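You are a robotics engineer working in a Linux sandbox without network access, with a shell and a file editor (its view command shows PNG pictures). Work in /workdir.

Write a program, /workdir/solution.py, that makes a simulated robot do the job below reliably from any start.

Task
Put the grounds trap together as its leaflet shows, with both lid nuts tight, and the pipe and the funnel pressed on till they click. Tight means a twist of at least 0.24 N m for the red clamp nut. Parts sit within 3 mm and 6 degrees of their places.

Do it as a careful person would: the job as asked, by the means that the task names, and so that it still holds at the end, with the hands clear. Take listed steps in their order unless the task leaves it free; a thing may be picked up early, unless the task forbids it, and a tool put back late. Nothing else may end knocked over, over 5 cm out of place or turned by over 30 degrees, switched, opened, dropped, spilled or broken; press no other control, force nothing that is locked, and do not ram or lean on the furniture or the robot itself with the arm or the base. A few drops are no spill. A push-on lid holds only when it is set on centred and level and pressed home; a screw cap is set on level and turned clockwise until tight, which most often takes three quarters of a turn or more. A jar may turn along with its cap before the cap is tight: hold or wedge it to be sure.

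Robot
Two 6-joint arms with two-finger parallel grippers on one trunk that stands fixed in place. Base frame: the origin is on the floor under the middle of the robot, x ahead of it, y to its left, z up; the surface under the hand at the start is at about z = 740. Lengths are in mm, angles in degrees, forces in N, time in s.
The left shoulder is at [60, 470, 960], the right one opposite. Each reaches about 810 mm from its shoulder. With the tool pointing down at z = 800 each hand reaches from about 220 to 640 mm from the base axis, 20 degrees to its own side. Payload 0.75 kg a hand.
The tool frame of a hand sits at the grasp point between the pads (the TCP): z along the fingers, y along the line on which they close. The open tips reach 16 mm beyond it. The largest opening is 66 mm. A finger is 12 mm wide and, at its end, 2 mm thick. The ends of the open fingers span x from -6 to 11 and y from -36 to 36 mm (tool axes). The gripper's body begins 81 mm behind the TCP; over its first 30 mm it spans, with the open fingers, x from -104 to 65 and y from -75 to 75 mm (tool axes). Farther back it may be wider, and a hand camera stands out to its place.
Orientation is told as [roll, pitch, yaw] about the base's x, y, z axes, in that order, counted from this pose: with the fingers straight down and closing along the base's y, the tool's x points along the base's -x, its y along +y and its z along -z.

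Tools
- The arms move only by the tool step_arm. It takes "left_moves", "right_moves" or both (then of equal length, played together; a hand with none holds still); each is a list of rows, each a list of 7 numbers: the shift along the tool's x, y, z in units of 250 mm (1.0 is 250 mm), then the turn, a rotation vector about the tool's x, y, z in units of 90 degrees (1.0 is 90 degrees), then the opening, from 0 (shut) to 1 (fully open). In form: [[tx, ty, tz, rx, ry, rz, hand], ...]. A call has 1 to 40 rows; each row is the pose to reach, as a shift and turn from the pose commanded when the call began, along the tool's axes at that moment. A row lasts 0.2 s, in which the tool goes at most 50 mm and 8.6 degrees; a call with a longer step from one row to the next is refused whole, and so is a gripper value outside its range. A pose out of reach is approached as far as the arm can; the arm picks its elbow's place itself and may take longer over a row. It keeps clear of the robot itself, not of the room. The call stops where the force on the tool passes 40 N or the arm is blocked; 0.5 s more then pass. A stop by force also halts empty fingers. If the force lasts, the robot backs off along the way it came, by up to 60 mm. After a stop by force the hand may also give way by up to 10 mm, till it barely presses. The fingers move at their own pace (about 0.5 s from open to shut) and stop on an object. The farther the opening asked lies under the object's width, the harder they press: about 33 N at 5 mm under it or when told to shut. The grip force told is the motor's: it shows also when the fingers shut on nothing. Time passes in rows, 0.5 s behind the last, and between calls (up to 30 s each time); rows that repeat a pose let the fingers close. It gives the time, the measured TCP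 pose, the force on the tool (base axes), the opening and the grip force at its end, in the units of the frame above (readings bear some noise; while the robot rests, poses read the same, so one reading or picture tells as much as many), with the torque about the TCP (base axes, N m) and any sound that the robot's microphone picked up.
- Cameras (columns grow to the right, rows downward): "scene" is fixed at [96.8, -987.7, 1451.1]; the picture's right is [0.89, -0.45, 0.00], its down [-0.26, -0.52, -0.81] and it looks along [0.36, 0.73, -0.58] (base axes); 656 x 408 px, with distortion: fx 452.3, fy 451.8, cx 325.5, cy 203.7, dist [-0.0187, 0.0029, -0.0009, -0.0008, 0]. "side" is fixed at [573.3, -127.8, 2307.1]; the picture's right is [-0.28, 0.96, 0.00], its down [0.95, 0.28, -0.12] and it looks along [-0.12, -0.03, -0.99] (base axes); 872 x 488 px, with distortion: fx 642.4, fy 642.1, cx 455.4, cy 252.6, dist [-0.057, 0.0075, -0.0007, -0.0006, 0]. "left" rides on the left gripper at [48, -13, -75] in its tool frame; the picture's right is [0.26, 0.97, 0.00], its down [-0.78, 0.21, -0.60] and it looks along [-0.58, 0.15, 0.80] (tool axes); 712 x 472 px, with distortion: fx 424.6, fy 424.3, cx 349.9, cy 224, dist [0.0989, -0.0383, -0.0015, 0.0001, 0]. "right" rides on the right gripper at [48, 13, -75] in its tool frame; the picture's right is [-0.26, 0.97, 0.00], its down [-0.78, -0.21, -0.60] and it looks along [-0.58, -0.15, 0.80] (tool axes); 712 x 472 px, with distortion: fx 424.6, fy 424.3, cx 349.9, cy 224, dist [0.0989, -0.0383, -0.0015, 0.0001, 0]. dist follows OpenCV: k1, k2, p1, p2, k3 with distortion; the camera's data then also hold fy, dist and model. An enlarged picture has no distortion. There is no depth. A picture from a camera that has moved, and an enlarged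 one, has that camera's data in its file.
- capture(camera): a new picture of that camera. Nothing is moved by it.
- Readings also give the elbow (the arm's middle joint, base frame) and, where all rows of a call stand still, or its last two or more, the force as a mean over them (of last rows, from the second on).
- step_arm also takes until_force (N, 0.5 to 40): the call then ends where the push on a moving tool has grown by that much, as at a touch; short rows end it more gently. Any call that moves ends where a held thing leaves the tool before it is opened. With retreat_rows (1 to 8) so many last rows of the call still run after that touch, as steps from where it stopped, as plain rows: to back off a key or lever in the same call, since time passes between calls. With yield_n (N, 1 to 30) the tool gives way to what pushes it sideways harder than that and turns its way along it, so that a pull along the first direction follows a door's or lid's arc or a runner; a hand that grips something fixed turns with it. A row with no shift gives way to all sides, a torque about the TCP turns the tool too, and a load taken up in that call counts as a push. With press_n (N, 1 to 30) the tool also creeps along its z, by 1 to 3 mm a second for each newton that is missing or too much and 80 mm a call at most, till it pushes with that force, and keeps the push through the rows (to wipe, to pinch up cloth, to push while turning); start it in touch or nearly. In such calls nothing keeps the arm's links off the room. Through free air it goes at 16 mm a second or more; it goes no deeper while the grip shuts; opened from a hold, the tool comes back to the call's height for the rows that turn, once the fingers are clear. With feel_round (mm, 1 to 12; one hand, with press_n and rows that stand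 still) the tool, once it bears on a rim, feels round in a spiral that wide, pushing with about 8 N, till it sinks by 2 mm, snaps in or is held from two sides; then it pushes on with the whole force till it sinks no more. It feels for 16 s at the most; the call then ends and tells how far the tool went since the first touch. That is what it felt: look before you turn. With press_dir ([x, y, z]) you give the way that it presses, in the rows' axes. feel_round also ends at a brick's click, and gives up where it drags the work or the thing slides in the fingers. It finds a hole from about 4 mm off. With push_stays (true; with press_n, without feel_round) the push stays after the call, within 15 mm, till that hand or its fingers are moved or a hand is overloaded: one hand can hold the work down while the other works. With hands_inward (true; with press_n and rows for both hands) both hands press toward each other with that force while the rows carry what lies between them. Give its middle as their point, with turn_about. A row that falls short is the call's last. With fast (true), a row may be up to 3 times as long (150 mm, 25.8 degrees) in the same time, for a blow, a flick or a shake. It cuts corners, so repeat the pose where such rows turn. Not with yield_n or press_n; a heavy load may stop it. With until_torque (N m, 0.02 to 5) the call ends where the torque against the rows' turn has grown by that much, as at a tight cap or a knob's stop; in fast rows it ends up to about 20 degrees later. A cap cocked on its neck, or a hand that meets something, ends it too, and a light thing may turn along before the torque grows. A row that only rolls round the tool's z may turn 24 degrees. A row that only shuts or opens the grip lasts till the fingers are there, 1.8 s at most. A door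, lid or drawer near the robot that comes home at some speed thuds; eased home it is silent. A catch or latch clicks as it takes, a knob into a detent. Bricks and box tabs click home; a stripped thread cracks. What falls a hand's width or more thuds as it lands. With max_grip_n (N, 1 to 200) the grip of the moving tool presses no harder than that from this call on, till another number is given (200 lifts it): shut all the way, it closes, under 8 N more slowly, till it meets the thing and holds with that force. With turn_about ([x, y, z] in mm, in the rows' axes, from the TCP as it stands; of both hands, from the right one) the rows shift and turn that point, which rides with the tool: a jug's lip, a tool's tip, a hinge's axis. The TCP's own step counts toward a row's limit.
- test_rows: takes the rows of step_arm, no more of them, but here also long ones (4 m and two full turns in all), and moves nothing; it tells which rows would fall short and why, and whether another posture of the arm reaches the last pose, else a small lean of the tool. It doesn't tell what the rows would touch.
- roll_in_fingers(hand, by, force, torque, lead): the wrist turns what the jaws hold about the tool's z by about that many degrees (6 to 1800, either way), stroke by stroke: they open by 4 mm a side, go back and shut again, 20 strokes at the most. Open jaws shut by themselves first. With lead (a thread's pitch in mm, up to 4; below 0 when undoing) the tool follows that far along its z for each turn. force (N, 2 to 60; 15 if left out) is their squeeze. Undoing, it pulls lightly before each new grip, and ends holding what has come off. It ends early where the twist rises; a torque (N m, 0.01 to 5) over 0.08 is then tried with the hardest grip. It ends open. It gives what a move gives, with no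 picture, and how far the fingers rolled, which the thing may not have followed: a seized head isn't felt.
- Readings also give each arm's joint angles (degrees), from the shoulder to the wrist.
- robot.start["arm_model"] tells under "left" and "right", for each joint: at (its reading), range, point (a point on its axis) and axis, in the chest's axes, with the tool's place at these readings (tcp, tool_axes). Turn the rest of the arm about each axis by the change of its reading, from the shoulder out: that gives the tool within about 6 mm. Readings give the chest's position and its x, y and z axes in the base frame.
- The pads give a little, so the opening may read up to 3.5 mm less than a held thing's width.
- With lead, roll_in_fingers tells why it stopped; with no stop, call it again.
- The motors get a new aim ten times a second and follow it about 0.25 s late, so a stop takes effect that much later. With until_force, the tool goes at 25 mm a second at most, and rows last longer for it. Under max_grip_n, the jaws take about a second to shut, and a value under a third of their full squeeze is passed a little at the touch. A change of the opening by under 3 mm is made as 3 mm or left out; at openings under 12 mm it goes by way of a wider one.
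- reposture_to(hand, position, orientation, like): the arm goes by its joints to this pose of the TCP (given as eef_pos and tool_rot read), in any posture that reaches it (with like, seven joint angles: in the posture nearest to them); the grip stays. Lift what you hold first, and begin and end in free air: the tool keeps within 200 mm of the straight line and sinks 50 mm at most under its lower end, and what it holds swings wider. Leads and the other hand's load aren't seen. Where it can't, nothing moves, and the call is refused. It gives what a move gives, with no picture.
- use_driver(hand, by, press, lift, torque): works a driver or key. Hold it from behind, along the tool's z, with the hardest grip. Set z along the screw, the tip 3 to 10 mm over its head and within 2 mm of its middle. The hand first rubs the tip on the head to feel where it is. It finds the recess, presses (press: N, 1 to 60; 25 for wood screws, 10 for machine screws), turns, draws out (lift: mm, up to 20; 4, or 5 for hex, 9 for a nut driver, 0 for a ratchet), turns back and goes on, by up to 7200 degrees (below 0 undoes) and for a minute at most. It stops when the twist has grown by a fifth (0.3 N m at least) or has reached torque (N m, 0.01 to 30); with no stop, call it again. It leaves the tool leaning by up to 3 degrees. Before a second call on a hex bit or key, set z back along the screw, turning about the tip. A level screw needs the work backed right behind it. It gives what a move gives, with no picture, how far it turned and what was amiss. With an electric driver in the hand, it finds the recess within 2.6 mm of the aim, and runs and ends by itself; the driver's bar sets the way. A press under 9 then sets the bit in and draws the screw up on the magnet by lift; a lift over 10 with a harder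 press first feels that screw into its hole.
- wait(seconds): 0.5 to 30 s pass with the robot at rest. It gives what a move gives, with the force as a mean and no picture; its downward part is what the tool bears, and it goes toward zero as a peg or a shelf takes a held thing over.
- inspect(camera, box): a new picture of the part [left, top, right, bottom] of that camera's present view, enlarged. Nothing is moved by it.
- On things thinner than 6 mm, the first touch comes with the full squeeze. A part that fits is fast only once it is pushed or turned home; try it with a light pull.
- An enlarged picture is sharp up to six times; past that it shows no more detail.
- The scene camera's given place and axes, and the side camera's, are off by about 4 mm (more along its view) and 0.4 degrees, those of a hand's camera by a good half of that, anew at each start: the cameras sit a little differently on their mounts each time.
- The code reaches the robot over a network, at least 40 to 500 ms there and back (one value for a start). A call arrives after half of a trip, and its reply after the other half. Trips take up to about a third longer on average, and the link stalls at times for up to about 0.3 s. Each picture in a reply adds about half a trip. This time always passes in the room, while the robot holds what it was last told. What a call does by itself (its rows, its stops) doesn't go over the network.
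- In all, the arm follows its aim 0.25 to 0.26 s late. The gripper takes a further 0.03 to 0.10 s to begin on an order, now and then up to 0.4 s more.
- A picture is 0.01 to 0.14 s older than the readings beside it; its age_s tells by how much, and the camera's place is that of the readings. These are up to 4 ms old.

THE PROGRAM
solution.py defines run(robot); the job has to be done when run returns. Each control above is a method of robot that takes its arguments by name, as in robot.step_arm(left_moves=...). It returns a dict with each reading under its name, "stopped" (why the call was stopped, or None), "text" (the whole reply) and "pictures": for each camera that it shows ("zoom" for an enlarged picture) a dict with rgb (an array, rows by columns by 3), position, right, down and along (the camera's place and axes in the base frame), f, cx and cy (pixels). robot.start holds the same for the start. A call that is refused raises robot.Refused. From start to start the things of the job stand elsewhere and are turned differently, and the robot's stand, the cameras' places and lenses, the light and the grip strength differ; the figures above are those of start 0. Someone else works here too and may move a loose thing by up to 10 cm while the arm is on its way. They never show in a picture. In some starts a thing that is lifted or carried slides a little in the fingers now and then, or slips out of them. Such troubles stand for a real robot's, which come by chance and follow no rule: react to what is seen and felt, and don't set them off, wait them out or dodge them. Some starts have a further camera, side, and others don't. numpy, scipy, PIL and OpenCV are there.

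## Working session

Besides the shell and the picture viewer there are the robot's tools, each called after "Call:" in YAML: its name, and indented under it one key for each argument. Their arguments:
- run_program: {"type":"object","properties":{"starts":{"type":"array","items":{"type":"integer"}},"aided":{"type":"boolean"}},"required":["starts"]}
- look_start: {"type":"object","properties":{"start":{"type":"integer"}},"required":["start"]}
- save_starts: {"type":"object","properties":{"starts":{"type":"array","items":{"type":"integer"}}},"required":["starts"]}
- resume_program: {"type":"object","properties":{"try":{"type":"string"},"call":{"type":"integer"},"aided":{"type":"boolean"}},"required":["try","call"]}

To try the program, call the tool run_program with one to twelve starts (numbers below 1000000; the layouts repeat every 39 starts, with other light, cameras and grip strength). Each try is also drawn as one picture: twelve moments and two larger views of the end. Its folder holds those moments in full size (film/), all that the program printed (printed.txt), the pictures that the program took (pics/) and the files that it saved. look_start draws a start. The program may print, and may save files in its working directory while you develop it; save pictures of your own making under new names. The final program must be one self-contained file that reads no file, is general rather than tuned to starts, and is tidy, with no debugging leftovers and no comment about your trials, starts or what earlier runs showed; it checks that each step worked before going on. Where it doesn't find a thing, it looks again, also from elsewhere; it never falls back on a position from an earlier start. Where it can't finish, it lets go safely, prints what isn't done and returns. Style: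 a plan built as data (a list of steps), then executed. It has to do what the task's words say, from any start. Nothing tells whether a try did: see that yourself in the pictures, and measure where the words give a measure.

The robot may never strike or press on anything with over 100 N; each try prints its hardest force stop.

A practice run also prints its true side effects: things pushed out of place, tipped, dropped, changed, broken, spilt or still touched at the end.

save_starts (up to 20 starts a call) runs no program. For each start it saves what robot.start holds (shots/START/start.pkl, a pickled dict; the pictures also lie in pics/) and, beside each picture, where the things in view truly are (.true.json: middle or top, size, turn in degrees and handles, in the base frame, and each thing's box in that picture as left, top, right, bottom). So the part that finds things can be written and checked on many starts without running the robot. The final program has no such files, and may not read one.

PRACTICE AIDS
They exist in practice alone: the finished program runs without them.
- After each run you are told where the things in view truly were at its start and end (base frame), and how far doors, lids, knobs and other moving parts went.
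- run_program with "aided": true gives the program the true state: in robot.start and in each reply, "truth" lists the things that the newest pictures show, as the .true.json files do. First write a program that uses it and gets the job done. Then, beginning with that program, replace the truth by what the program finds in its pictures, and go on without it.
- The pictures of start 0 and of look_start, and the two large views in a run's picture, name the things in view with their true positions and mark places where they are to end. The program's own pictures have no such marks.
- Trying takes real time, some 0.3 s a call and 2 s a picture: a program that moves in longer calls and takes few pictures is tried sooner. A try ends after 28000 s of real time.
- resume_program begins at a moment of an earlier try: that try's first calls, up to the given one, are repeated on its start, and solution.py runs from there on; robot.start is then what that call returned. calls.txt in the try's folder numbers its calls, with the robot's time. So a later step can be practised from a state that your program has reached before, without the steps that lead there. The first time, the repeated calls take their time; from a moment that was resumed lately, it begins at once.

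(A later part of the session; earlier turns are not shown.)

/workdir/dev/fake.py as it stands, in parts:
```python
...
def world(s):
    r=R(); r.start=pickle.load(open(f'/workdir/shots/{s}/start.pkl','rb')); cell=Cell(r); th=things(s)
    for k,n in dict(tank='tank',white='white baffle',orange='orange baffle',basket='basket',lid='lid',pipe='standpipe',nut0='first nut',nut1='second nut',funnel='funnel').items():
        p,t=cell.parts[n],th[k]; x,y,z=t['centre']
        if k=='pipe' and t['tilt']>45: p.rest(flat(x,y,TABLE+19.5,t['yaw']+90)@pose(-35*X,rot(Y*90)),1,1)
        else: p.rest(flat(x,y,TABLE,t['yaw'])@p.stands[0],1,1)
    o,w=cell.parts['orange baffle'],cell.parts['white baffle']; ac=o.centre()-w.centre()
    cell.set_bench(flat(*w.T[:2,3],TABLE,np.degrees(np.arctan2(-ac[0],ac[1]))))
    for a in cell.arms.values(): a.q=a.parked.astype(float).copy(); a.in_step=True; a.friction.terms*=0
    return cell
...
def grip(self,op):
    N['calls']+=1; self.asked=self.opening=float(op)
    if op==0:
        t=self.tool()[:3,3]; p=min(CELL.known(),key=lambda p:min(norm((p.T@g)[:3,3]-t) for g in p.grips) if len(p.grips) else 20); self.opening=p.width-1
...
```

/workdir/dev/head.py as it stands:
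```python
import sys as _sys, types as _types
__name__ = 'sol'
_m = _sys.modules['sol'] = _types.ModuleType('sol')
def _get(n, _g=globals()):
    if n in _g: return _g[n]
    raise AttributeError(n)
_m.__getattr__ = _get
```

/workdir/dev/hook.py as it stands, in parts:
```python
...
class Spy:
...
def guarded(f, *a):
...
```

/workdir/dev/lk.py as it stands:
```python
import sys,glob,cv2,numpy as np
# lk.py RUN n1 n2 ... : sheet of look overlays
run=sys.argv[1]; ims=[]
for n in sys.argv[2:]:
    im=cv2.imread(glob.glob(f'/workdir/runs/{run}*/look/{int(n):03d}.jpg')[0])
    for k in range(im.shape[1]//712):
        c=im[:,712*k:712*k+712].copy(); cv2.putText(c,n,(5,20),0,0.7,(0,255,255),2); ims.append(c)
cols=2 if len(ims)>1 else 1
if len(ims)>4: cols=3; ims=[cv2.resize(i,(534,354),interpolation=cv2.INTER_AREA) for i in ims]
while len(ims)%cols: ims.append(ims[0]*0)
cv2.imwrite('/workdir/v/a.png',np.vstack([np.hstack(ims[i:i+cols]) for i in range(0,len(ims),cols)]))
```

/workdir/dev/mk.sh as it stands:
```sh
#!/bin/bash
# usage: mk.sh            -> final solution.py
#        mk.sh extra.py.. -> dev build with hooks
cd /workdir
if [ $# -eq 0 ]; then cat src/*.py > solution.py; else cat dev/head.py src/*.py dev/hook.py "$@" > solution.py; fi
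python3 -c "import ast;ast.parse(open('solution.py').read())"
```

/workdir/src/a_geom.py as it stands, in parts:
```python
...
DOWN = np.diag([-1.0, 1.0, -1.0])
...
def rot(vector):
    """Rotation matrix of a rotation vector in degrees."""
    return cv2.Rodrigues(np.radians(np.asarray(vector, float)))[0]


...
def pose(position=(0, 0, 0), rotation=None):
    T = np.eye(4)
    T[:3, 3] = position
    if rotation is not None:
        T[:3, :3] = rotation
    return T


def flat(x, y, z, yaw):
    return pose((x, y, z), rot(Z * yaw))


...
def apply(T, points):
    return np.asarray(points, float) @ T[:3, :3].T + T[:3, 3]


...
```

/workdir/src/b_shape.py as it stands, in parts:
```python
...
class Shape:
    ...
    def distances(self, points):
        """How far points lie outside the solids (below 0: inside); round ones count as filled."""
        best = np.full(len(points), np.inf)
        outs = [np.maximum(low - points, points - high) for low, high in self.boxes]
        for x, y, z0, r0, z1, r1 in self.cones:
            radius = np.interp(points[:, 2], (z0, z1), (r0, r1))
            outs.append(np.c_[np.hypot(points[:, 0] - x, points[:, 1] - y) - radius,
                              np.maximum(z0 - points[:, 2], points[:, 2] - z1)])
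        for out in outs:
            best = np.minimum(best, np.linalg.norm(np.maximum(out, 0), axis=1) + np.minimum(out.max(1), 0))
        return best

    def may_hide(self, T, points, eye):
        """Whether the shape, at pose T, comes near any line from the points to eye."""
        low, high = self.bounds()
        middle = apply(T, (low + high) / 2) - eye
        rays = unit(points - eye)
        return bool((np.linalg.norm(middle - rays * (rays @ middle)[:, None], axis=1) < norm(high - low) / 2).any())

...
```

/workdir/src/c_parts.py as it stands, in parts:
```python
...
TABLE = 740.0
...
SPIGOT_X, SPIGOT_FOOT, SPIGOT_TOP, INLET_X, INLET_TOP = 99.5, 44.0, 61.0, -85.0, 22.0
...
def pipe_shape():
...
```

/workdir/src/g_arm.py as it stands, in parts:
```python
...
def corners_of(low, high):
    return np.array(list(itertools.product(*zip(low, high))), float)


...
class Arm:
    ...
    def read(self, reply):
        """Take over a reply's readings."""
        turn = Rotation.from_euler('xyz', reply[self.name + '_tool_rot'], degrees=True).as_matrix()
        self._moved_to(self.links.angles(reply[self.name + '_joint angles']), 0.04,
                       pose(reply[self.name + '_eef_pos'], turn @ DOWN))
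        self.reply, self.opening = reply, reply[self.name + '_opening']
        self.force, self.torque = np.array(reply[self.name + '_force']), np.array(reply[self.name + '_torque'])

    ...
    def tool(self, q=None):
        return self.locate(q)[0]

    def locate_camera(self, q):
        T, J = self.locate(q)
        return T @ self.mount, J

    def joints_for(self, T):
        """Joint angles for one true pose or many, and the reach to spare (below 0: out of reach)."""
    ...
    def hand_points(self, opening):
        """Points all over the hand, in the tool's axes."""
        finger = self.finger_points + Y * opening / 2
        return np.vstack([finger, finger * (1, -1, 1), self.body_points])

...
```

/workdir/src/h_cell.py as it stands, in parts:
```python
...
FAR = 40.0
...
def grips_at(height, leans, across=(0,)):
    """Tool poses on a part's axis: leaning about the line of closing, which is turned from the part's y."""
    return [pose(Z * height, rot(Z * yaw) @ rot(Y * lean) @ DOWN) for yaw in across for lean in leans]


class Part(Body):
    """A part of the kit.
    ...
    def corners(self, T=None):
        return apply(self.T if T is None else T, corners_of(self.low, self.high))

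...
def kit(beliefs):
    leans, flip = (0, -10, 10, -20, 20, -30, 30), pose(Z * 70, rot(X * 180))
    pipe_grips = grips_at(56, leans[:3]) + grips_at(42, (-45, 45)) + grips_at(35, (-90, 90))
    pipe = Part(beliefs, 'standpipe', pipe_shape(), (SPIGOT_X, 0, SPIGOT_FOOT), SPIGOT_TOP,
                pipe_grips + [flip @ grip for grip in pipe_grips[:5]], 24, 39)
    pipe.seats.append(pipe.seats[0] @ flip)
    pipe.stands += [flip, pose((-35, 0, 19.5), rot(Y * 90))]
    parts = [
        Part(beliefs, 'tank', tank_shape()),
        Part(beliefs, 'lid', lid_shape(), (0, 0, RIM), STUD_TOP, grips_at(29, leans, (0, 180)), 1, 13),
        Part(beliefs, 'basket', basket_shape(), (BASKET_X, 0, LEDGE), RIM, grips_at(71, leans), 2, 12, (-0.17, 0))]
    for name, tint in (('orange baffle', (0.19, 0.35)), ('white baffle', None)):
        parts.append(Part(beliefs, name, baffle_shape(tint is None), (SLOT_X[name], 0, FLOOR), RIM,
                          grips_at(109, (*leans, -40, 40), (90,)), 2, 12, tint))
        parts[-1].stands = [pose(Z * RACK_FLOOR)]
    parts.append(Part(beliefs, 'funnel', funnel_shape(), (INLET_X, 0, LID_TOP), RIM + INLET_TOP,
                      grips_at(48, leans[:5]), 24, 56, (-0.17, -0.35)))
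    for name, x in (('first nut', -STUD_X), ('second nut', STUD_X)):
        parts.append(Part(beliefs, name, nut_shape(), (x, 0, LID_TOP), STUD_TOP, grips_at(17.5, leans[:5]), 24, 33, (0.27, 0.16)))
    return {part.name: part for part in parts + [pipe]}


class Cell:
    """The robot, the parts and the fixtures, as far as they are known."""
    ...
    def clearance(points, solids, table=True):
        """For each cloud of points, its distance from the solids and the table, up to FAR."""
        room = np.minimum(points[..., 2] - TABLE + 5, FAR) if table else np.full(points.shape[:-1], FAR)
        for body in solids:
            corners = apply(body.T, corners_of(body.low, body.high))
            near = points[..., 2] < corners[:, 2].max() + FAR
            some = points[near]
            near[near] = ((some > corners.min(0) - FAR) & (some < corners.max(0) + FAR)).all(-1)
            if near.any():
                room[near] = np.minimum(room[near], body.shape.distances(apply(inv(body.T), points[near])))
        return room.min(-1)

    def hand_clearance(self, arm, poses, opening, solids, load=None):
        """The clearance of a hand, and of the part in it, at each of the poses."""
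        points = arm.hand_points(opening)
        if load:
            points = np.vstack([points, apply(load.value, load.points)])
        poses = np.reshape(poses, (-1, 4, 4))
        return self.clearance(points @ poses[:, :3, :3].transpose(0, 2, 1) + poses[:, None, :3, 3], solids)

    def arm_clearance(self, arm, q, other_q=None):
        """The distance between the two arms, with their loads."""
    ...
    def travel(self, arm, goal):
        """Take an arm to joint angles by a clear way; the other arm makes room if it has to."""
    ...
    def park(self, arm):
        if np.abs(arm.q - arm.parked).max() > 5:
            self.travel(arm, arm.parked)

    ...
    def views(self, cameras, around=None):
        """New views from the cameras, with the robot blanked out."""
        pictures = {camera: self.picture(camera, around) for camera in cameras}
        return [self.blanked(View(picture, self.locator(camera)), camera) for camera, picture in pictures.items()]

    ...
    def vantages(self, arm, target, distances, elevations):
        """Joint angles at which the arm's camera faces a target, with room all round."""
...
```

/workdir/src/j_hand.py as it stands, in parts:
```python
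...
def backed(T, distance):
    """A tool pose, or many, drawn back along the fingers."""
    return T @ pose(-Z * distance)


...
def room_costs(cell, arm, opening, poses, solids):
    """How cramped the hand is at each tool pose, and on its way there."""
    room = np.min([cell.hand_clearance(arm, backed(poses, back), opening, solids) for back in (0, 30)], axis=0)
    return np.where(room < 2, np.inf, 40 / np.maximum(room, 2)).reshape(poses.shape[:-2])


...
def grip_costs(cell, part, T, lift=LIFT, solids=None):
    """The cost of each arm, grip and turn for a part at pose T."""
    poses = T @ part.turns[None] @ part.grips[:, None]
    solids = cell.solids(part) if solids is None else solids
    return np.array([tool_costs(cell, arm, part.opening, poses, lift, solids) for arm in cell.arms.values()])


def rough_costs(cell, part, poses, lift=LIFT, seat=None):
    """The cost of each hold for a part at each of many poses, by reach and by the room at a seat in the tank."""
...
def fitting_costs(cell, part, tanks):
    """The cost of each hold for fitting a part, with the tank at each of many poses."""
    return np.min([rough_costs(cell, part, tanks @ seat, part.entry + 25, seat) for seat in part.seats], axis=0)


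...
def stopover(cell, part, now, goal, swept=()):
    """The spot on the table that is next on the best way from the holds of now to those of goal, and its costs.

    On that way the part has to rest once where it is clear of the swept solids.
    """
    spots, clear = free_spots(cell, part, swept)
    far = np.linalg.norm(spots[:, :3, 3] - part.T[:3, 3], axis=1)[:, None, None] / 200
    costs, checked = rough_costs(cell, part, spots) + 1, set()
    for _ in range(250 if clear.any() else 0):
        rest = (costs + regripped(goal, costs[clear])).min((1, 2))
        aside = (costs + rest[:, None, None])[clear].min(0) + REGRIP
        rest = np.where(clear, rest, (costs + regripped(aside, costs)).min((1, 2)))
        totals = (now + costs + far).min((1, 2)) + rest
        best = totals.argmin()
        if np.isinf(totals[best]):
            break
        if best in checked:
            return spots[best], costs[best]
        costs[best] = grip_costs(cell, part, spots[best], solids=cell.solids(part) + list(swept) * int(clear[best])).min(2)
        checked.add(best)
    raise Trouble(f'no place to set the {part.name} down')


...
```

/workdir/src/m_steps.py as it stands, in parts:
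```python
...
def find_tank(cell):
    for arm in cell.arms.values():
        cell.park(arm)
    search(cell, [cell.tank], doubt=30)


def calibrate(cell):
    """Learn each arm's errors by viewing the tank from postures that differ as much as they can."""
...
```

```bash
cd /workdir; cat > /tmp/t.py <<'E'
import sys; sys.argv=['x']
exec(open('/workdir/dev/fake.py').read().split("if _name==")[0])
CELL=cell=world(0); p=cell.parts['standpipe']
T=flat(331,30,740,-86)
print(fitting_costs(cell,p,T[None])[0]); print(grip_costs(cell,p,p.T).min(2))
for st in p.stands: print(grip_costs(cell,p,flat(300,400,740,30)@st).min(2))
arm=cell.arms['left']; print(arm.links.upper,arm.links.fore,arm.links.hand,arm.links.crook)
holds=p.turns[None]@p.grips[:,None]
r=np.min([cell.hand_clearance(arm, backed(cell.tank.T@p.seats[0]@holds, b), p.opening, [cell.tank]) for b in (0,30)],axis=0).reshape(holds.shape[:2]); print(r.round(0))
E
python3 /tmp/t.py
```

```text
[[ inf 6.03 5.6   inf  inf  inf  inf  inf 6.03 5.6   inf  inf]
 [2.57 4.28 3.85  inf  inf  inf  inf 2.57 4.28 3.85  inf  inf]]
[[  inf   inf   inf   inf   inf 19.71 18.74   inf   inf   inf   inf   inf]
 [  inf   inf   inf   inf   inf   inf   inf   inf   inf   inf   inf   inf]]
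[[1.37 2.26 2.22 6.39 6.07  inf  inf  inf  inf  inf  inf  inf]
 [ inf  inf  inf  inf  inf  inf  inf  inf  inf  inf  inf  inf]]
[[ inf  inf  inf  inf  inf  inf  inf 1.37 2.26 2.22 6.39 6.07]
 [ inf  inf  inf  inf  inf  inf  inf  inf  inf  inf  inf  inf]]
[[  inf   inf   inf 10.68 11.35  4.94  4.94   inf   inf   inf   inf   inf]
 [  inf   inf   inf   inf   inf   inf   inf   inf   inf   inf   inf   inf]]
305.81729839889704 300.0619602682086 199.8233219621774 11.222255727427566
[[  21.    9.    1.    0.   -2.   -2.   -2.   -2.   -2.   -1.   -1.    9.   16.    9.   -1.   -1.   -2.   -2.   -2.   -2.   -2.    0.    1.    9.]
 [  17.   15.    5.   -1.   -2.   -4.   -4.   -5.   -5.   -1.   -0.    4.    9.    4.   -0.   -1.   -5.   -5.   -4.   -4.   -2.   -1.    5.   15.]
 [  13.    3.    0.   -1.   -5.   -5.   -3.   -5.   -3.   -1.    3.   13.   21.   13.    3.   -1.   -3.   -5.   -3.   -5.   -5.   -1.    0.    3.]
 [   0.   -2.   -1.   -1.   -1.   -1.   -3.   -3.   -5.   -4.   -4.   -1.   -2.   -2.   -4.   -4.   -5.   -3.   -3.   -2.   -1.   -1.   -1.   -2.]
 [  -1.   -2.   -5.   -5.   -5.   -5.   -2.   -1.   -1.   -1.   -1.   -1.    0.   -1.   -1.   -1.   -1.   -1.   -2.   -5.   -5.   -5.   -5.   -2.]
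 [  -4.   -2.   -2.   -1.   -1.   -1.   -2.   -1.   -1.   -1.   -5.   -8.  -10.   -4.   -1.   -1.   -1.   -1.   -2.   -1.   -1.   -1.   -2.   -2.]
 [ -22.  -22.  -22.  -22.  -22.  -22.  -22.  -22.  -22.  -22.  -22.  -22.  -22.  -22.  -22.  -22.  -22.  -22.  -22.  -22.  -22.  -22.  -22.  -22.]
 [-202. -202. -202. -202. -202. -202. -202. -202. -202. -202. -202. -202. -202. -202. -202. -202. -202. -202. -202. -202. -202. -202. -202. -202.]
 [-206. -206. -206. -206. -206. -206. -206. -206. -206. -206. -206. -206. -206. -206. -206. -206. -206. -206. -206. -206. -206. -206. -206. -206.]
 [-206. -206. -206. -206. -206. -206. -206. -206. -206. -206. -206. -206. -206. -206. -206. -206. -206. -206. -206. -206. -206. -206. -206. -206.]
 [-142. -142. -142. -142. -142. -142. -142. -142. -142. -142. -142. -142. -142. -142. -142. -142. -142. -142. -142. -142. -142. -142. -142. -142.]
 [-142. -142. -142. -142. -142. -142. -142. -142. -142. -142. -142. -142. -142. -142. -142. -142. -142. -142. -142. -142. -142. -142. -142. -142.]]
```

```bash
cd /workdir; python3 - <<'E'
s=open('src/j_hand.py').read()
s=s.replace("""    room = np.min([cell.hand_clearance(arm, backed(poses, back), opening, solids) for back in (0, 30)], axis=0)
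    return np.where(room < 2, np.inf, 40 / np.maximum(room, 2)).reshape(poses.shape[:-2])
""","""    room = np.min([cell.hand_clearance(arm, backed(poses, back), opening, solids, table=False) for back in (0, 30)], axis=0)
    room = room.reshape(poses.shape[:-2])
    lowest = poses[..., 2, 3] + (poses[..., 2, :3] @ arm.hand_points(opening).T).min(-1)
    return np.where((room < 2) | (lowest < TABLE - 2), np.inf, 40 / np.maximum(room, 2) + np.maximum(TABLE + 3 - lowest, 0))
""")
s=s.replace("rough_costs(cell, part, spots) + 1, set()","rough_costs(cell, part, spots) + 3.5, set()")
s=s.replace("range(250 if clear","range(120 if clear")
open('src/j_hand.py','w').write(s)
s=open('src/h_cell.py').read()
s=s.replace("def hand_clearance(self, arm, poses, opening, solids, load=None):","def hand_clearance(self, arm, poses, opening, solids, load=None, table=True):")
s=s.replace("+ poses[:, None, :3, 3], solids)","+ poses[:, None, :3, 3], solids, table)")
open('src/h_cell.py','w').write(s)
E
export OMP_NUM_THREADS=1 OPENBLAS_NUM_THREADS=1; time python3 -m cProfile -o /tmp/prof dev/fake.py 0 v 2>&1 | grep -v 'lined up\|put down\|lowered\|set in\|pushed'| tail -70; python3 -c "
import pstats; pstats.Stats('/tmp/prof').sort_stats('cumtime').print_stats(32)" | cut -c1-130 | tail -36
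```

```text
Traceback (most recent call last):
  File "dev/fake.py", line 61, in <module>
    globals()[row[1].__name__](cell,*[cell.parts[row[2]]] if row[2] else [])
    ~~~~~~~~~~~~~~~~~~~~~~~~~~^^^^^^^^^^^^^^^^^^^^^^^^^^^^^^^^^^^^^^^^^^^^^^
  File "/workdir/src/m_steps.py", line 140, in press_on
    arm, at = seat_part(cell, part, 6)
              ~~~~~~~~~^^^^^^^^^^^^^^^
  File "/workdir/src/m_steps.py", line 95, in seat_part
    arm = holder_of(cell, part) or fetch(cell, part)
                                   ~~~~~^^^^^^^^^^^^
  File "/workdir/src/j_hand.py", line 216, in fetch
    spot_pose, costs = stopover(cell, part, now, goal)
                       ~~~~~~~~^^^^^^^^^^^^^^^^^^^^^^^
  File "/workdir/src/j_hand.py", line 192, in stopover
    raise Trouble(f'no place to set the {part.name} down')
sol.Trouble: no place to set the standpipe down
bring the tank within reach 0s
    chart [ 491. -190.] -86 stay inf best 74.6 goal [331.  30.] -86 (array([ 372.49, -133.01]), '-106')
    grasp second nut left 0 15 miss [-0.  0.  0.  0.  0.  0.] open 32 cost 6.4
    grasp funnel left 2 17 miss [ 0.  0. -0.  0.  0.  0.] open 55 cost 7.0
    grasp first nut right 2 20 miss [-0.  0. -0. -0.  0. -0.] open 32 cost 7.9
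    slid right [ 17. -84. 112.] [-0.34 -0.94  0.  ] 31 miss [ 0. -0.  0. -0.  0.  0.] F [ 0.2 -0.2 -0.9] -1.0
    chart [ 372.49 -133.01] -106 stay inf best 55.0 goal [332.49  46.99] -86 (array([ 332.25, -112.69]), '-86')
    slid right [-105.   84.  112.] [-0.34 -0.94  0.  ] 19 miss [-0. -0.  0. -0. -0.  0.] F [ 0.2 -0.2 -0.9] -1.0
    chart [ 332.25 -112.69] -86 stay inf best 54.1 goal [332.25  47.31] -86 (array([331.53, -73.82]), '-92')
    slid left [-139.  -42.  112.] [-1.  0.  0.] 10 miss [ 0.  0. -0. -0. -0.  0.] F [ 0.1 -0.3  0.1] -1.0
    chart [331.53 -73.82] -92 stay inf best 51.9 goal [311.53   6.18] -92 (array([305.63,   1.34]), '-90')
    slid left [-139.  -42.  112.] [-0.94 -0.34  0.  ] 17 miss [ 0. -0.  0. -0. -0.  0.] F [ 0.1 -0.3  0.1] -1.0
    chart [305.63   1.34] -90 stay 50.3 best 49.4 goal [305.63  21.34] -90 None
press the standpipe on 28s
0 FAIL press the standpipe on: no place to set the standpipe down calls 81 pics 11 takes 3 (clear 3) slides 4 arms 45 watch cpu 29 [306.   1.] -90 maxcost 8

   ncalls  tottime  percall  cumtime  percall filename:lineno(function)
    411/1    0.006    0.000   30.672   30.672 {built-in method builtins.exec}
        1    0.000    0.000   30.672   30.672 dev/fake.py:1(<module>)
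        1    0.001    0.001   27.848   27.848 /workdir/src/k_tank.py:152(bring_tank)
      415    4.037    0.010   18.438    0.044 /workdir/src/h_cell.py:148(clearance)
      407    0.318    0.001   18.180    0.045 /workdir/src/h_cell.py:161(hand_clearance)
      165    0.023    0.000   17.535    0.106 /workdir/src/j_hand.py:25(room_costs)
        5    0.213    0.043   14.270    2.854 /workdir/src/k_tank.py:39(__init__)
      968    3.424    0.004   12.649    0.013 /workdir/src/b_shape.py:71(distances)
       92    0.064    0.001   11.955    0.130 /workdir/src/j_hand.py:48(rough_costs)
       43    0.001    0.000   11.619    0.270 /workdir/src/j_hand.py:61(fitting_costs)
    95221   11.237    0.000   11.237    0.000 {method 'reduce' of 'numpy.ufunc' objects}
      174    0.000    0.000    7.203    0.041 {built-in method builtins.any}
       11    0.000    0.000    7.202    0.655 /workdir/src/k_tank.py:166(<genexpr>)
        7    0.001    0.000    7.202    1.029 /workdir/src/k_tank.py:112(clear_way)
      103    0.002    0.000    6.936    0.067 /workdir/src/j_hand.py:33(tool_costs)
       46    0.001    0.000    6.776    0.147 /workdir/src/j_hand.py:41(grip_costs)
    25083    0.031    0.000    6.159    0.000 {method 'max' of 'numpy.ndarray' objects}
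        4    0.000    0.000    4.633    1.158 dev/fake.py:43(slide)
        4    0.001    0.000    4.633    1.158 /workdir/src/k_tank.py:128(slide)
        4    0.001    0.000    3.894    0.973 /workdir/src/j_hand.py:172(stopover)
        4    0.009    0.002    3.888    0.972 /workdir/src/h_cell.py:296(watch)
      485    0.084    0.000    2.621    0.005 /workdir/src/k_tank.py:23(passable)
      240    0.165    0.001    2.336    0.010 /workdir/src/h_cell.py:284(sight)
       18    0.010    0.001    2.334    0.130 /workdir/src/h_cell.py:190(route)
      543    1.088    0.002    1.944    0.004 /workdir/src/k_tank.py:16(room_for_tank)
       14    0.000    0.000    1.938    0.138 /workdir/src/h_cell.py:213(travel)
     3359    0.080    0.000    1.793    0.001 /workdir/src/g_arm.py:140(locate)
        5    0.001    0.000    1.730    0.346 /workdir/src/k_tank.py:100(next_stroke)
        1    0.000    0.000    1.668    1.668 /workdir/src/m_steps.py:138(press_on)
        1    0.000    0.000    1.668    1.668 /workdir/src/m_steps.py:93(seat_part)


real	0m30.928s
user	0m29.314s
sys	0m1.519s
```

```bash
cd /workdir; python3 - <<'E'
s=open('src/h_cell.py').read()
a=s.index("    pipe_grips = "); b=s.index("    pipe.seats.append")
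s=s[:a]+'''    pipe_grips = grips_at(56, leans[:3]) + grips_at(42, (-45, 45)) + [grip @ pose(-4 * Z) for grip in grips_at(44, (-75, 75))]
    pipe = Part(beliefs, 'standpipe', pipe_shape(), (SPIGOT_X, 0, SPIGOT_FOOT), SPIGOT_TOP,
                pipe_grips + [flip @ grip for grip in pipe_grips], 24, 39)
'''+s[b:]
open('src/h_cell.py','w').write(s)
s=open('src/b_shape.py').read()
a=s.index("        best = np.full(len(points), np.inf)"); b=s.index("    def may_hide")
s=s[:a]+'''        best, points = np.full(len(points), np.inf), np.ascontiguousarray(points.T)
        outs = [np.abs(points - (low + high)[:, None] / 2) - (high - low)[:, None] / 2 for low, high in self.boxes]
        for x, y, z0, r0, z1, r1 in self.cones:
            radius = np.interp(points[2], (z0, z1), (r0, r1))
            outs.append(np.array([np.hypot(points[0] - x, points[1] - y) - radius, np.maximum(z0 - points[2], points[2] - z1)]))
        for out in outs:
            best = np.minimum(best, np.sqrt((np.maximum(out, 0) ** 2).sum(0)) + np.minimum(out.max(0), 0))
        return best

'''+s[b:]
open('src/b_shape.py','w').write(s)
s=open('src/h_cell.py').read()
s=s.replace("""            near = points[..., 2] < corners[:, 2].max() + FAR
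            some = points[near]
            near[near] = ((some > corners.min(0) - FAR) & (some < corners.max(0) + FAR)).all(-1)
""","""            near = points[..., 2] < corners[:, 2].max() + FAR
            for axis in (0, 1):
                near &= np.abs(points[..., axis] - corners[:, axis].mean()) < np.ptp(corners[:, axis]) / 2 + FAR
""")
open('src/h_cell.py','w').write(s)
E
cat > dev/fakeall.sh <<'E'
#!/bin/bash
cd /workdir; export OMP_NUM_THREADS=1 OPENBLAS_NUM_THREADS=1
L=${@:-$(seq 0 38)}
echo $L | xargs -n1 -P2 python3 dev/fake.py 2>&1 | sort -n
E
chmod +x dev/fakeall.sh; time dev/fakeall.sh $(seq 0 19)
```

```text
  now = chart.best[tuple(chart.BEFORE)] + min(chart.stay[tuple(chart.BEFORE)] - chart.best[tuple(chart.BEFORE)] - 5, -0.3)
/workdir/src/k_tank.py:87: RuntimeWarning: invalid value encountered in scalar subtract
0 ok calls 252 pics 63 takes 13 (clear 5) slides 5 arms 23 watch cpu 46 [324.  55.] -91 maxcost 16
1 ok calls 248 pics 60 takes 14 (clear 6) slides 3 arms 19 watch cpu 39 [301.  19.] -82 maxcost 14
2 FAIL press the standpipe on: no place to set the standpipe down calls 22 pics 3 takes 1 (clear 1) slides 1 arms 99  cpu 7 [320.  50.] 78 maxcost 9
3 FAIL bring the tank within reach: no clear way for the right arm calls 91 pics 11 takes 4 (clear -1) slides 4 arms 25 slide cpu 24 [331. 111.] -83 maxcost 24
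4 FAIL press the standpipe on: no place to set the standpipe down calls 37 pics 4 takes 2 (clear 2) slides 1 arms 99  cpu 10 [361.  67.] -123 maxcost 32
5 FAIL bring the tank within reach: no place to set the standpipe down calls 23 pics 2 takes 2 (clear -1) slides 0 arms 99  cpu 5 [ 517. -166.] -81 maxcost 4
6 ok calls 265 pics 60 takes 16 (clear 6) slides 2 arms 20 watch cpu 43 [339.  -1.] -83 maxcost 20
7 FAIL bring the tank within reach: no place to set the funnel down calls 13 pics 1 takes 1 (clear -1) slides 0 arms 99  cpu 4 [479. -88.] -103 maxcost 12
8 FAIL put the lid on: no place to set the lid down calls 167 pics 38 takes 8 (clear 4) slides 4 arms 35 watch cpu 44 [402. 251.] -131 maxcost 15
9 ok calls 202 pics 54 takes 12 (clear 2) slides 1 arms 34 slide cpu 31 [355.  84.] 58 maxcost 14
10 FAIL put the lid on: no place to set the lid down calls 121 pics 31 takes 7 (clear 3) slides 1 arms 31 watch cpu 24 [413. 170.] -110 maxcost 17
11 FAIL put the lid on: no place to set the lid down calls 118 pics 31 takes 7 (clear 2) slides 1 arms 19 watch cpu 19 [451. 240.] -100 maxcost 14
12 FAIL press the standpipe on: no place to set the standpipe down calls 36 pics 4 takes 2 (clear 2) slides 1 arms 99  cpu 12 [365.  60.] -104 maxcost 28
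13 FAIL bring the tank within reach: the tank cannot be brought within reach calls 61 pics 6 takes 4 (clear -1) slides 1 arms 99  cpu 13 [ 327. -123.] -93 maxcost 23
14 FAIL tighten the second nut: no place to set the second nut down calls 149 pics 44 takes 8 (clear 0) slides 2 arms 27 watch cpu 22 [376. 257.] 171 maxcost 24
15 ok calls 200 pics 54 takes 12 (clear 3) slides 1 arms 43 line_up cpu 33 [292.  80.] 99 maxcost 34
16 FAIL press the standpipe on: no place to set the standpipe down calls 0 pics 0 takes 0 (clear 0) slides 0 arms 99  cpu 4 [478. 276.] 36 maxcost 0
17 FAIL tighten the second nut: no place to set the second nut down calls 168 pics 44 takes 10 (clear 2) slides 1 arms 18 watch cpu 30 [296. -48.] -96 maxcost 20
18 FAIL bring the tank within reach: no place to set the funnel down calls 13 pics 1 takes 1 (clear -1) slides 0 arms 99  cpu 5 [ 459. -102.] -92 maxcost 16
19 ok calls 225 pics 59 takes 11 (clear 3) slides 4 arms 18 park cpu 47 [330.  85.] -84 maxcost 16
real	4m27.095s
user	7m33.134s
sys	0m31.344s
```

```bash
cd /workdir; cat > /tmp/t.py <<'E'
import sys; sys.argv=['x']
exec(open('/workdir/dev/fake.py').read().split("if _name==")[0])
for s in range(39):
    CELL=cell=world(s); out=[]
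    for n in ['standpipe','funnel','first nut','second nut','basket','lid','white baffle','orange baffle']:
        p=cell.parts[n]; c=grip_costs(cell,p,p.T).min(2)
        if n=='standpipe':
            out.append('pipe45 %4.0f %4.0f  75 %4.0f %4.0f'%(*c[:,[3,4,10,11]].min(1),*c[:,[5,6,12,13]].min(1)))
        else: out.append('%s %3.0f %3.0f'%(n[:3],*c.min(1)))
    print('%2d'%s,' | '.join(out).replace('inf','  -'))
E
python3 /tmp/t.py
```

```text
 0 pipe45    -    -  75    4    - | fun   4   2 | fir   -   4 | sec   4   4 | bas   3   - | lid   -   1 | whi   5   - | ora   4   -
 1 pipe45    -    -  75    4   11 | fun   -   2 | fir   5   - | sec   -   3 | bas   1   - | lid   -   1 | whi   3   - | ora   3   -
 2 pipe45    -    -  75    -    - | fun   2   - | fir   7   5 | sec   -   - | bas   1   - | lid   -   1 | whi   2   - | ora   2   -
 3 pipe45   17    -  75    3    - | fun   3   5 | fir   4   4 | sec   9   2 | bas   2   - | lid   -   1 | whi   3   - | ora   3   -
 4 pipe45    -    -  75    -    - | fun   3   - | fir   8   9 | sec   -  25 | bas   1   - | lid   -   1 | whi   6   - | ora   2   -
 5 pipe45    -   14  75    -    8 | fun   -   1 | fir   -   5 | sec   4   6 | bas   1   - | lid   -   1 | whi   8   - | ora   5   -
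 6 pipe45    -    -  75    7    - | fun   4   2 | fir   -   2 | sec   3   3 | bas   2   - | lid   -   1 | whi   4   - | ora   3   -
 7 pipe45    7    -  75    3    - | fun   1   - | fir   5   3 | sec   -   9 | bas   2   - | lid   -   1 | whi   4   - | ora   3   -
 8 pipe45    -    -  75   10    - | fun   1   - | fir   3   2 | sec   2   - | bas   2   - | lid   -   2 | whi   2   - | ora   2   -
 9 pipe45    -    -  75   10    - | fun   2   - | fir   5   8 | sec  11   6 | bas   1   - | lid   -   1 | whi   3   - | ora   2   -
10 pipe45    -    -  75    7    - | fun   2   - | fir   5   5 | sec   3   2 | bas   2   - | lid   -   1 | whi   3   - | ora   2   -
11 pipe45    8    -  75    6    - | fun   2   - | fir   3   - | sec   2   - | bas   2   - | lid   -   2 | whi   6   - | ora   2   -
12 pipe45    -    -  75    -    - | fun   2   - | fir  24  23 | sec   7   8 | bas   2   - | lid   -   1 | whi   2   - | ora   2   -
13 pipe45    -    -  75   20   22 | fun   2   - | fir   7   6 | sec   -   2 | bas   2   - | lid   -   1 | whi   4   - | ora   3   -
14 pipe45   18    -  75    4    - | fun   2   8 | fir   3   - | sec   -   - | bas   2   - | lid   -   1 | whi   9   - | ora   2   -
15 pipe45   15    -  75    6    - | fun   4   - | fir  12  12 | sec   6   7 | bas   2   - | lid   -   1 | whi   3   - | ora   2   -
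16 pipe45    -    -  75    4    6 | fun   2   5 | fir   5   5 | sec   -   2 | bas   1   - | lid   -   - | whi   3   - | ora   2   -
17 pipe45    -    -  75    5    - | fun   1   - | fir  10   6 | sec   -   - | bas   2   - | lid   -   1 | whi   5   - | ora   3   -
18 pipe45    -    -  75    4    - | fun   4   4 | fir   -   8 | sec  11   6 | bas   3   - | lid   -   1 | whi   5   - | ora   4   -
19 pipe45    -    -  75    9    4 | fun   1   - | fir   2   3 | sec   -   2 | bas   6   - | lid   -   1 | whi   4   - | ora   3   -
20 pipe45    -    -  75    8    - | fun   2   - | fir   2   - | sec   2   4 | bas   2   - | lid   -   2 | whi   2   - | ora   2   -
21 pipe45    -    -  75   22    - | fun   2   3 | fir   3   - | sec   7   - | bas   1   - | lid   -   1 | whi  15   - | ora   2   -
22 pipe45    -    -  75    5    5 | fun   2   - | fir   -   3 | sec   7   5 | bas   2   - | lid   -   1 | whi   3   - | ora   3   -
23 pipe45   17    -  75    3    - | fun   1   - | fir   4   5 | sec   -   - | bas   2   - | lid   -   1 | whi   3   - | ora   2   -
24 pipe45    -    -  75    5    - | fun   3   2 | fir   2   5 | sec   -   2 | bas   1   - | lid   -   1 | whi   4   - | ora   3   -
25 pipe45    -    -  75   11    - | fun   4   - | fir   6   - | sec   4   - | bas   2   - | lid   -   1 | whi   2   - | ora   2   -
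26 pipe45    7    -  75    8    - | fun   -   2 | fir   3   - | sec   -   4 | bas   1   - | lid   -   1 | whi   4   - | ora   3   -
27 pipe45    7    -  75    3    - | fun   2   - | fir   5   5 | sec   2   5 | bas   2   - | lid   -   1 | whi   3   - | ora   3   -
28 pipe45    -    -  75    7    - | fun   1   - | fir   5   - | sec   7   8 | bas   1   - | lid   -   1 | whi   3   - | ora   2   -
29 pipe45    -    -  75    4    - | fun   2   2 | fir   4   - | sec   4   2 | bas   2   - | lid   -   1 | whi   2   - | ora   2   -
30 pipe45    7    -  75    3    - | fun   2   6 | fir   -   4 | sec   -   2 | bas   3   - | lid   -   1 | whi   4   - | ora   3   -
31 pipe45    -    -  75    4   10 | fun   1   - | fir   5   6 | sec   4   2 | bas   1   - | lid   -   1 | whi   3   - | ora   3   -
32 pipe45    9    -  75    4    - | fun   3   - | fir   4   - | sec   -   - | bas   1   - | lid   -   1 | whi   2   - | ora   2   -
33 pipe45    -    -  75    -    - | fun   1   - | fir  11  10 | sec   -   8 | bas   2   - | lid   -   1 | whi   3   - | ora   3   -
34 pipe45    -    -  75    -    - | fun   5   - | fir   -   - | sec   -   - | bas   1   - | lid   -   1 | whi   2   - | ora   2   -
35 pipe45    -    -  75    -    - | fun   1   - | fir   -   4 | sec   4   2 | bas   1   - | lid   -   1 | whi   2   - | ora   2   -
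36 pipe45    -    -  75    4    - | fun   4   4 | fir   -   2 | sec   4   2 | bas   1   - | lid   -   1 | whi   3   - | ora   3   -
37 pipe45    -    -  75    3    - | fun   2   7 | fir   7   7 | sec   -   2 | bas   2   - | lid   -   1 | whi   3   - | ora   3   -
38 pipe45    -    -  75    7    - | fun   5   2 | fir   5   5 | sec   -   4 | bas   1   - | lid   -   1 | whi   3   - | ora   3   -
```

```bash
cd /workdir; ls runs; for r in 018 020 021; do ls runs/${r}*/look/*.jpg | xargs -n1 basename | tr '\n' ' '; echo; done; ls runs/020*/pics | head -50 | tr '\n' ' '
```

```text
003_start0
004_start0
005_start0
006_start0
007_start0
008_start0
008_start1
008_start2
008_start3
008_start4
008_start5
009_start0
009_start22
009_start9
010_start0
011_start2
012_start2
013_start2
014_start2
015_start2
016_start2
017_start2
018_start2
019_start2
020_start2
021_start2
022_start2
005.jpg 006.jpg 009.jpg 012.jpg 015.jpg 019.jpg 022.jpg 025.jpg 030.jpg 048.jpg 063.jpg 074.jpg 079.jpg 103.jpg 106.jpg 117.jpg 125.jpg 135.jpg 139.jpg 150.jpg 155.jpg 168.jpg 172.jpg 
189.jpg 200.jpg 210.jpg 220.jpg 
030.jpg 046.jpg 061.jpg 073.jpg 077.jpg 098.jpg 
203_scene.json 203_scene.png 209_zoom.json 209_zoom.png 217_zoom.json 217_zoom.png 219_scene.json 219_scene.png 224_left.json 224_left.png 235_left.json 235_left.png 236_zoom.json 236_zoom.png 246_left.json 246_left.png 247_zoom.json 247_zoom.png 257_left.json 257_left.png 258_scene.json 258_scene.png 
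```

View /workdir/runs/022_start2/film.png

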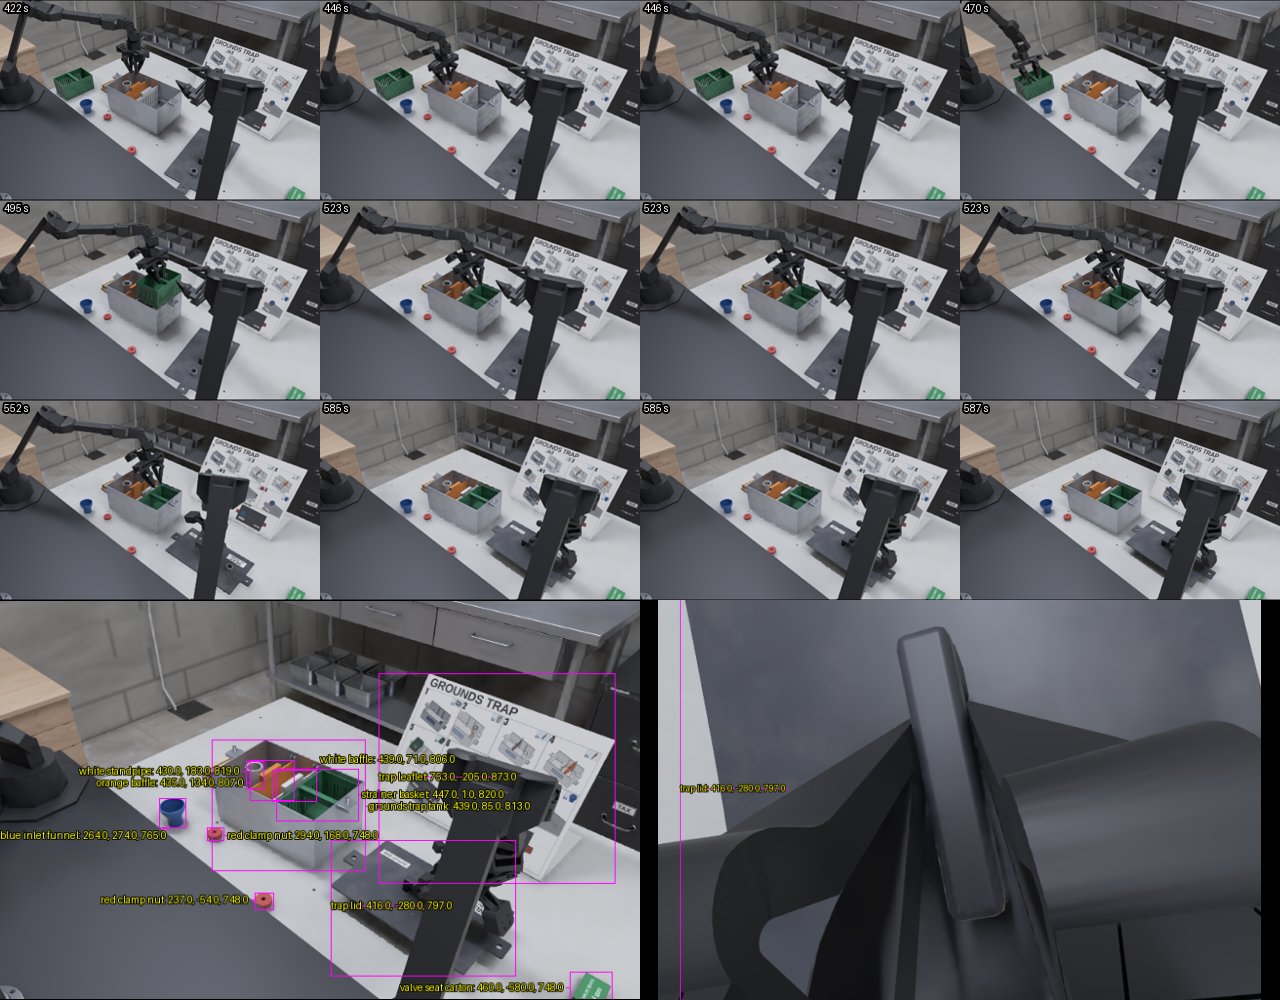

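```bash
cd /workdir; python3 dev/lk.py 018 074 106 139 172; python3 dev/lk.py 018 074 106 139 172
```

```text
(no output)
```

View /workdir/v/a.png

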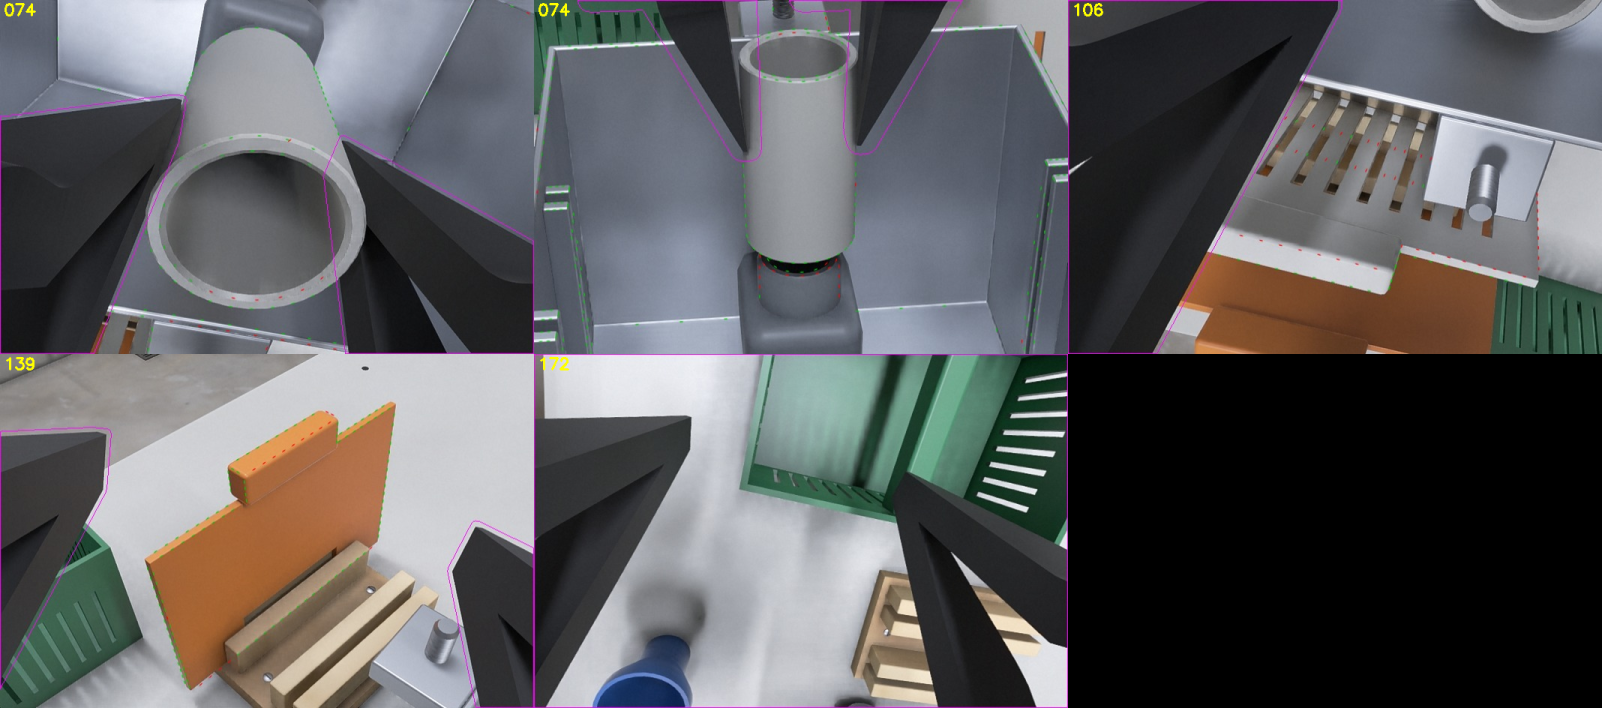

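```bash
cd /workdir; cat > dev/x_hand.py <<'E'

def exp(robot):
    cell = Cell(robot)
    find_tank(cell); calibrate(cell)
    L, R = cell.arms['left'], cell.arms['right']
    cell.park(L); cell.park(R)
    k = 0
    for yaw, op in ((0, 66), (45, 66), (90, 66), (135, 66), (180, 66), (-135, 66), (-90, 30), (0, 30)):
        T = pose((300, 130, 1000), rot(Z * yaw) @ DOWN)
        q, spare = L.joints_for(T)
        if spare < 0: continue
        cell.travel(L, q); L.grip(op)
        if k == 0:
            target = apply(T, (0, 0, -70))
            options = [q for q in cell.vantages(R, target, (300, 350, 400), (5, 12, 20)) if cell.arm_clearance(R, q) > 40]
            cell.travel(R, max(options, key=lambda q: R.locate_camera(q)[0][1, 2]))
        v, = cell.views(['right'], apply(L.tool(), corners_of((-110, -110, -170), (110, 110, 20))))
        _pk.dump((v.rgb, v.f, v.middle, v.dist, v.T, L.tool(), L.opening), open(f'hand{k}.pkl', 'wb')); k += 1
def run(robot):
    guarded(exp, Spy(robot))
E
dev/mk.sh dev/x_hand.py
```

```text
(no output)
```

Call:
run_program:
  starts: [9]
  aided: true

```text
start 9: the program ran to its end; ended at 182 s after 51 calls; force stops 0; side effects: none; picture: runs/023_start9/film.png
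truly, at the start (base frame, mm): grounds trap tank middle [456.0, 85.0, 813.0], turned 82.0 degrees; white baffle middle [470.0, 297.0, 811.0], turned -90.0 degrees; orange baffle middle [470.0, 353.0, 811.0], turned -90.0 degrees; strainer basket middle [343.0, 469.0, 780.0], turned 130.0 degrees; trap lid middle [381.0, -326.0, 758.0], turned 86.0 degrees; white standpipe middle [336.0, 333.0, 759.0], turned 157.0 degrees; red clamp nut middle [285.0, 101.0, 748.0], turned 2.0 degrees; red clamp nut middle [307.0, -56.0, 748.0], turned -138.0 degrees; blue inlet funnel middle [260.0, 222.0, 765.0], turned 15.0 degrees; trap leaflet middle [746.0, -148.0, 873.0], turned -90.0 degrees
truly, at the end (base frame, mm): grounds trap tank middle [456.0, 85.0, 813.0], turned 82.0 degrees; white baffle middle [470.0, 297.0, 811.0], turned -90.0 degrees; orange baffle middle [470.0, 353.0, 811.0], turned -90.0 degrees; strainer basket middle [343.0, 469.0, 780.0], turned 130.0 degrees; trap lid middle [381.0, -326.0, 758.0], turned 86.0 degrees; white standpipe middle [336.0, 333.0, 759.0], turned 157.0 degrees; red clamp nut middle [285.0, 101.0, 748.0], turned 2.0 degrees; red clamp nut middle [307.0, -56.0, 748.0], turned -138.0 degrees; blue inlet funnel middle [260.0, 222.0, 765.0], turned 15.0 degrees
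```

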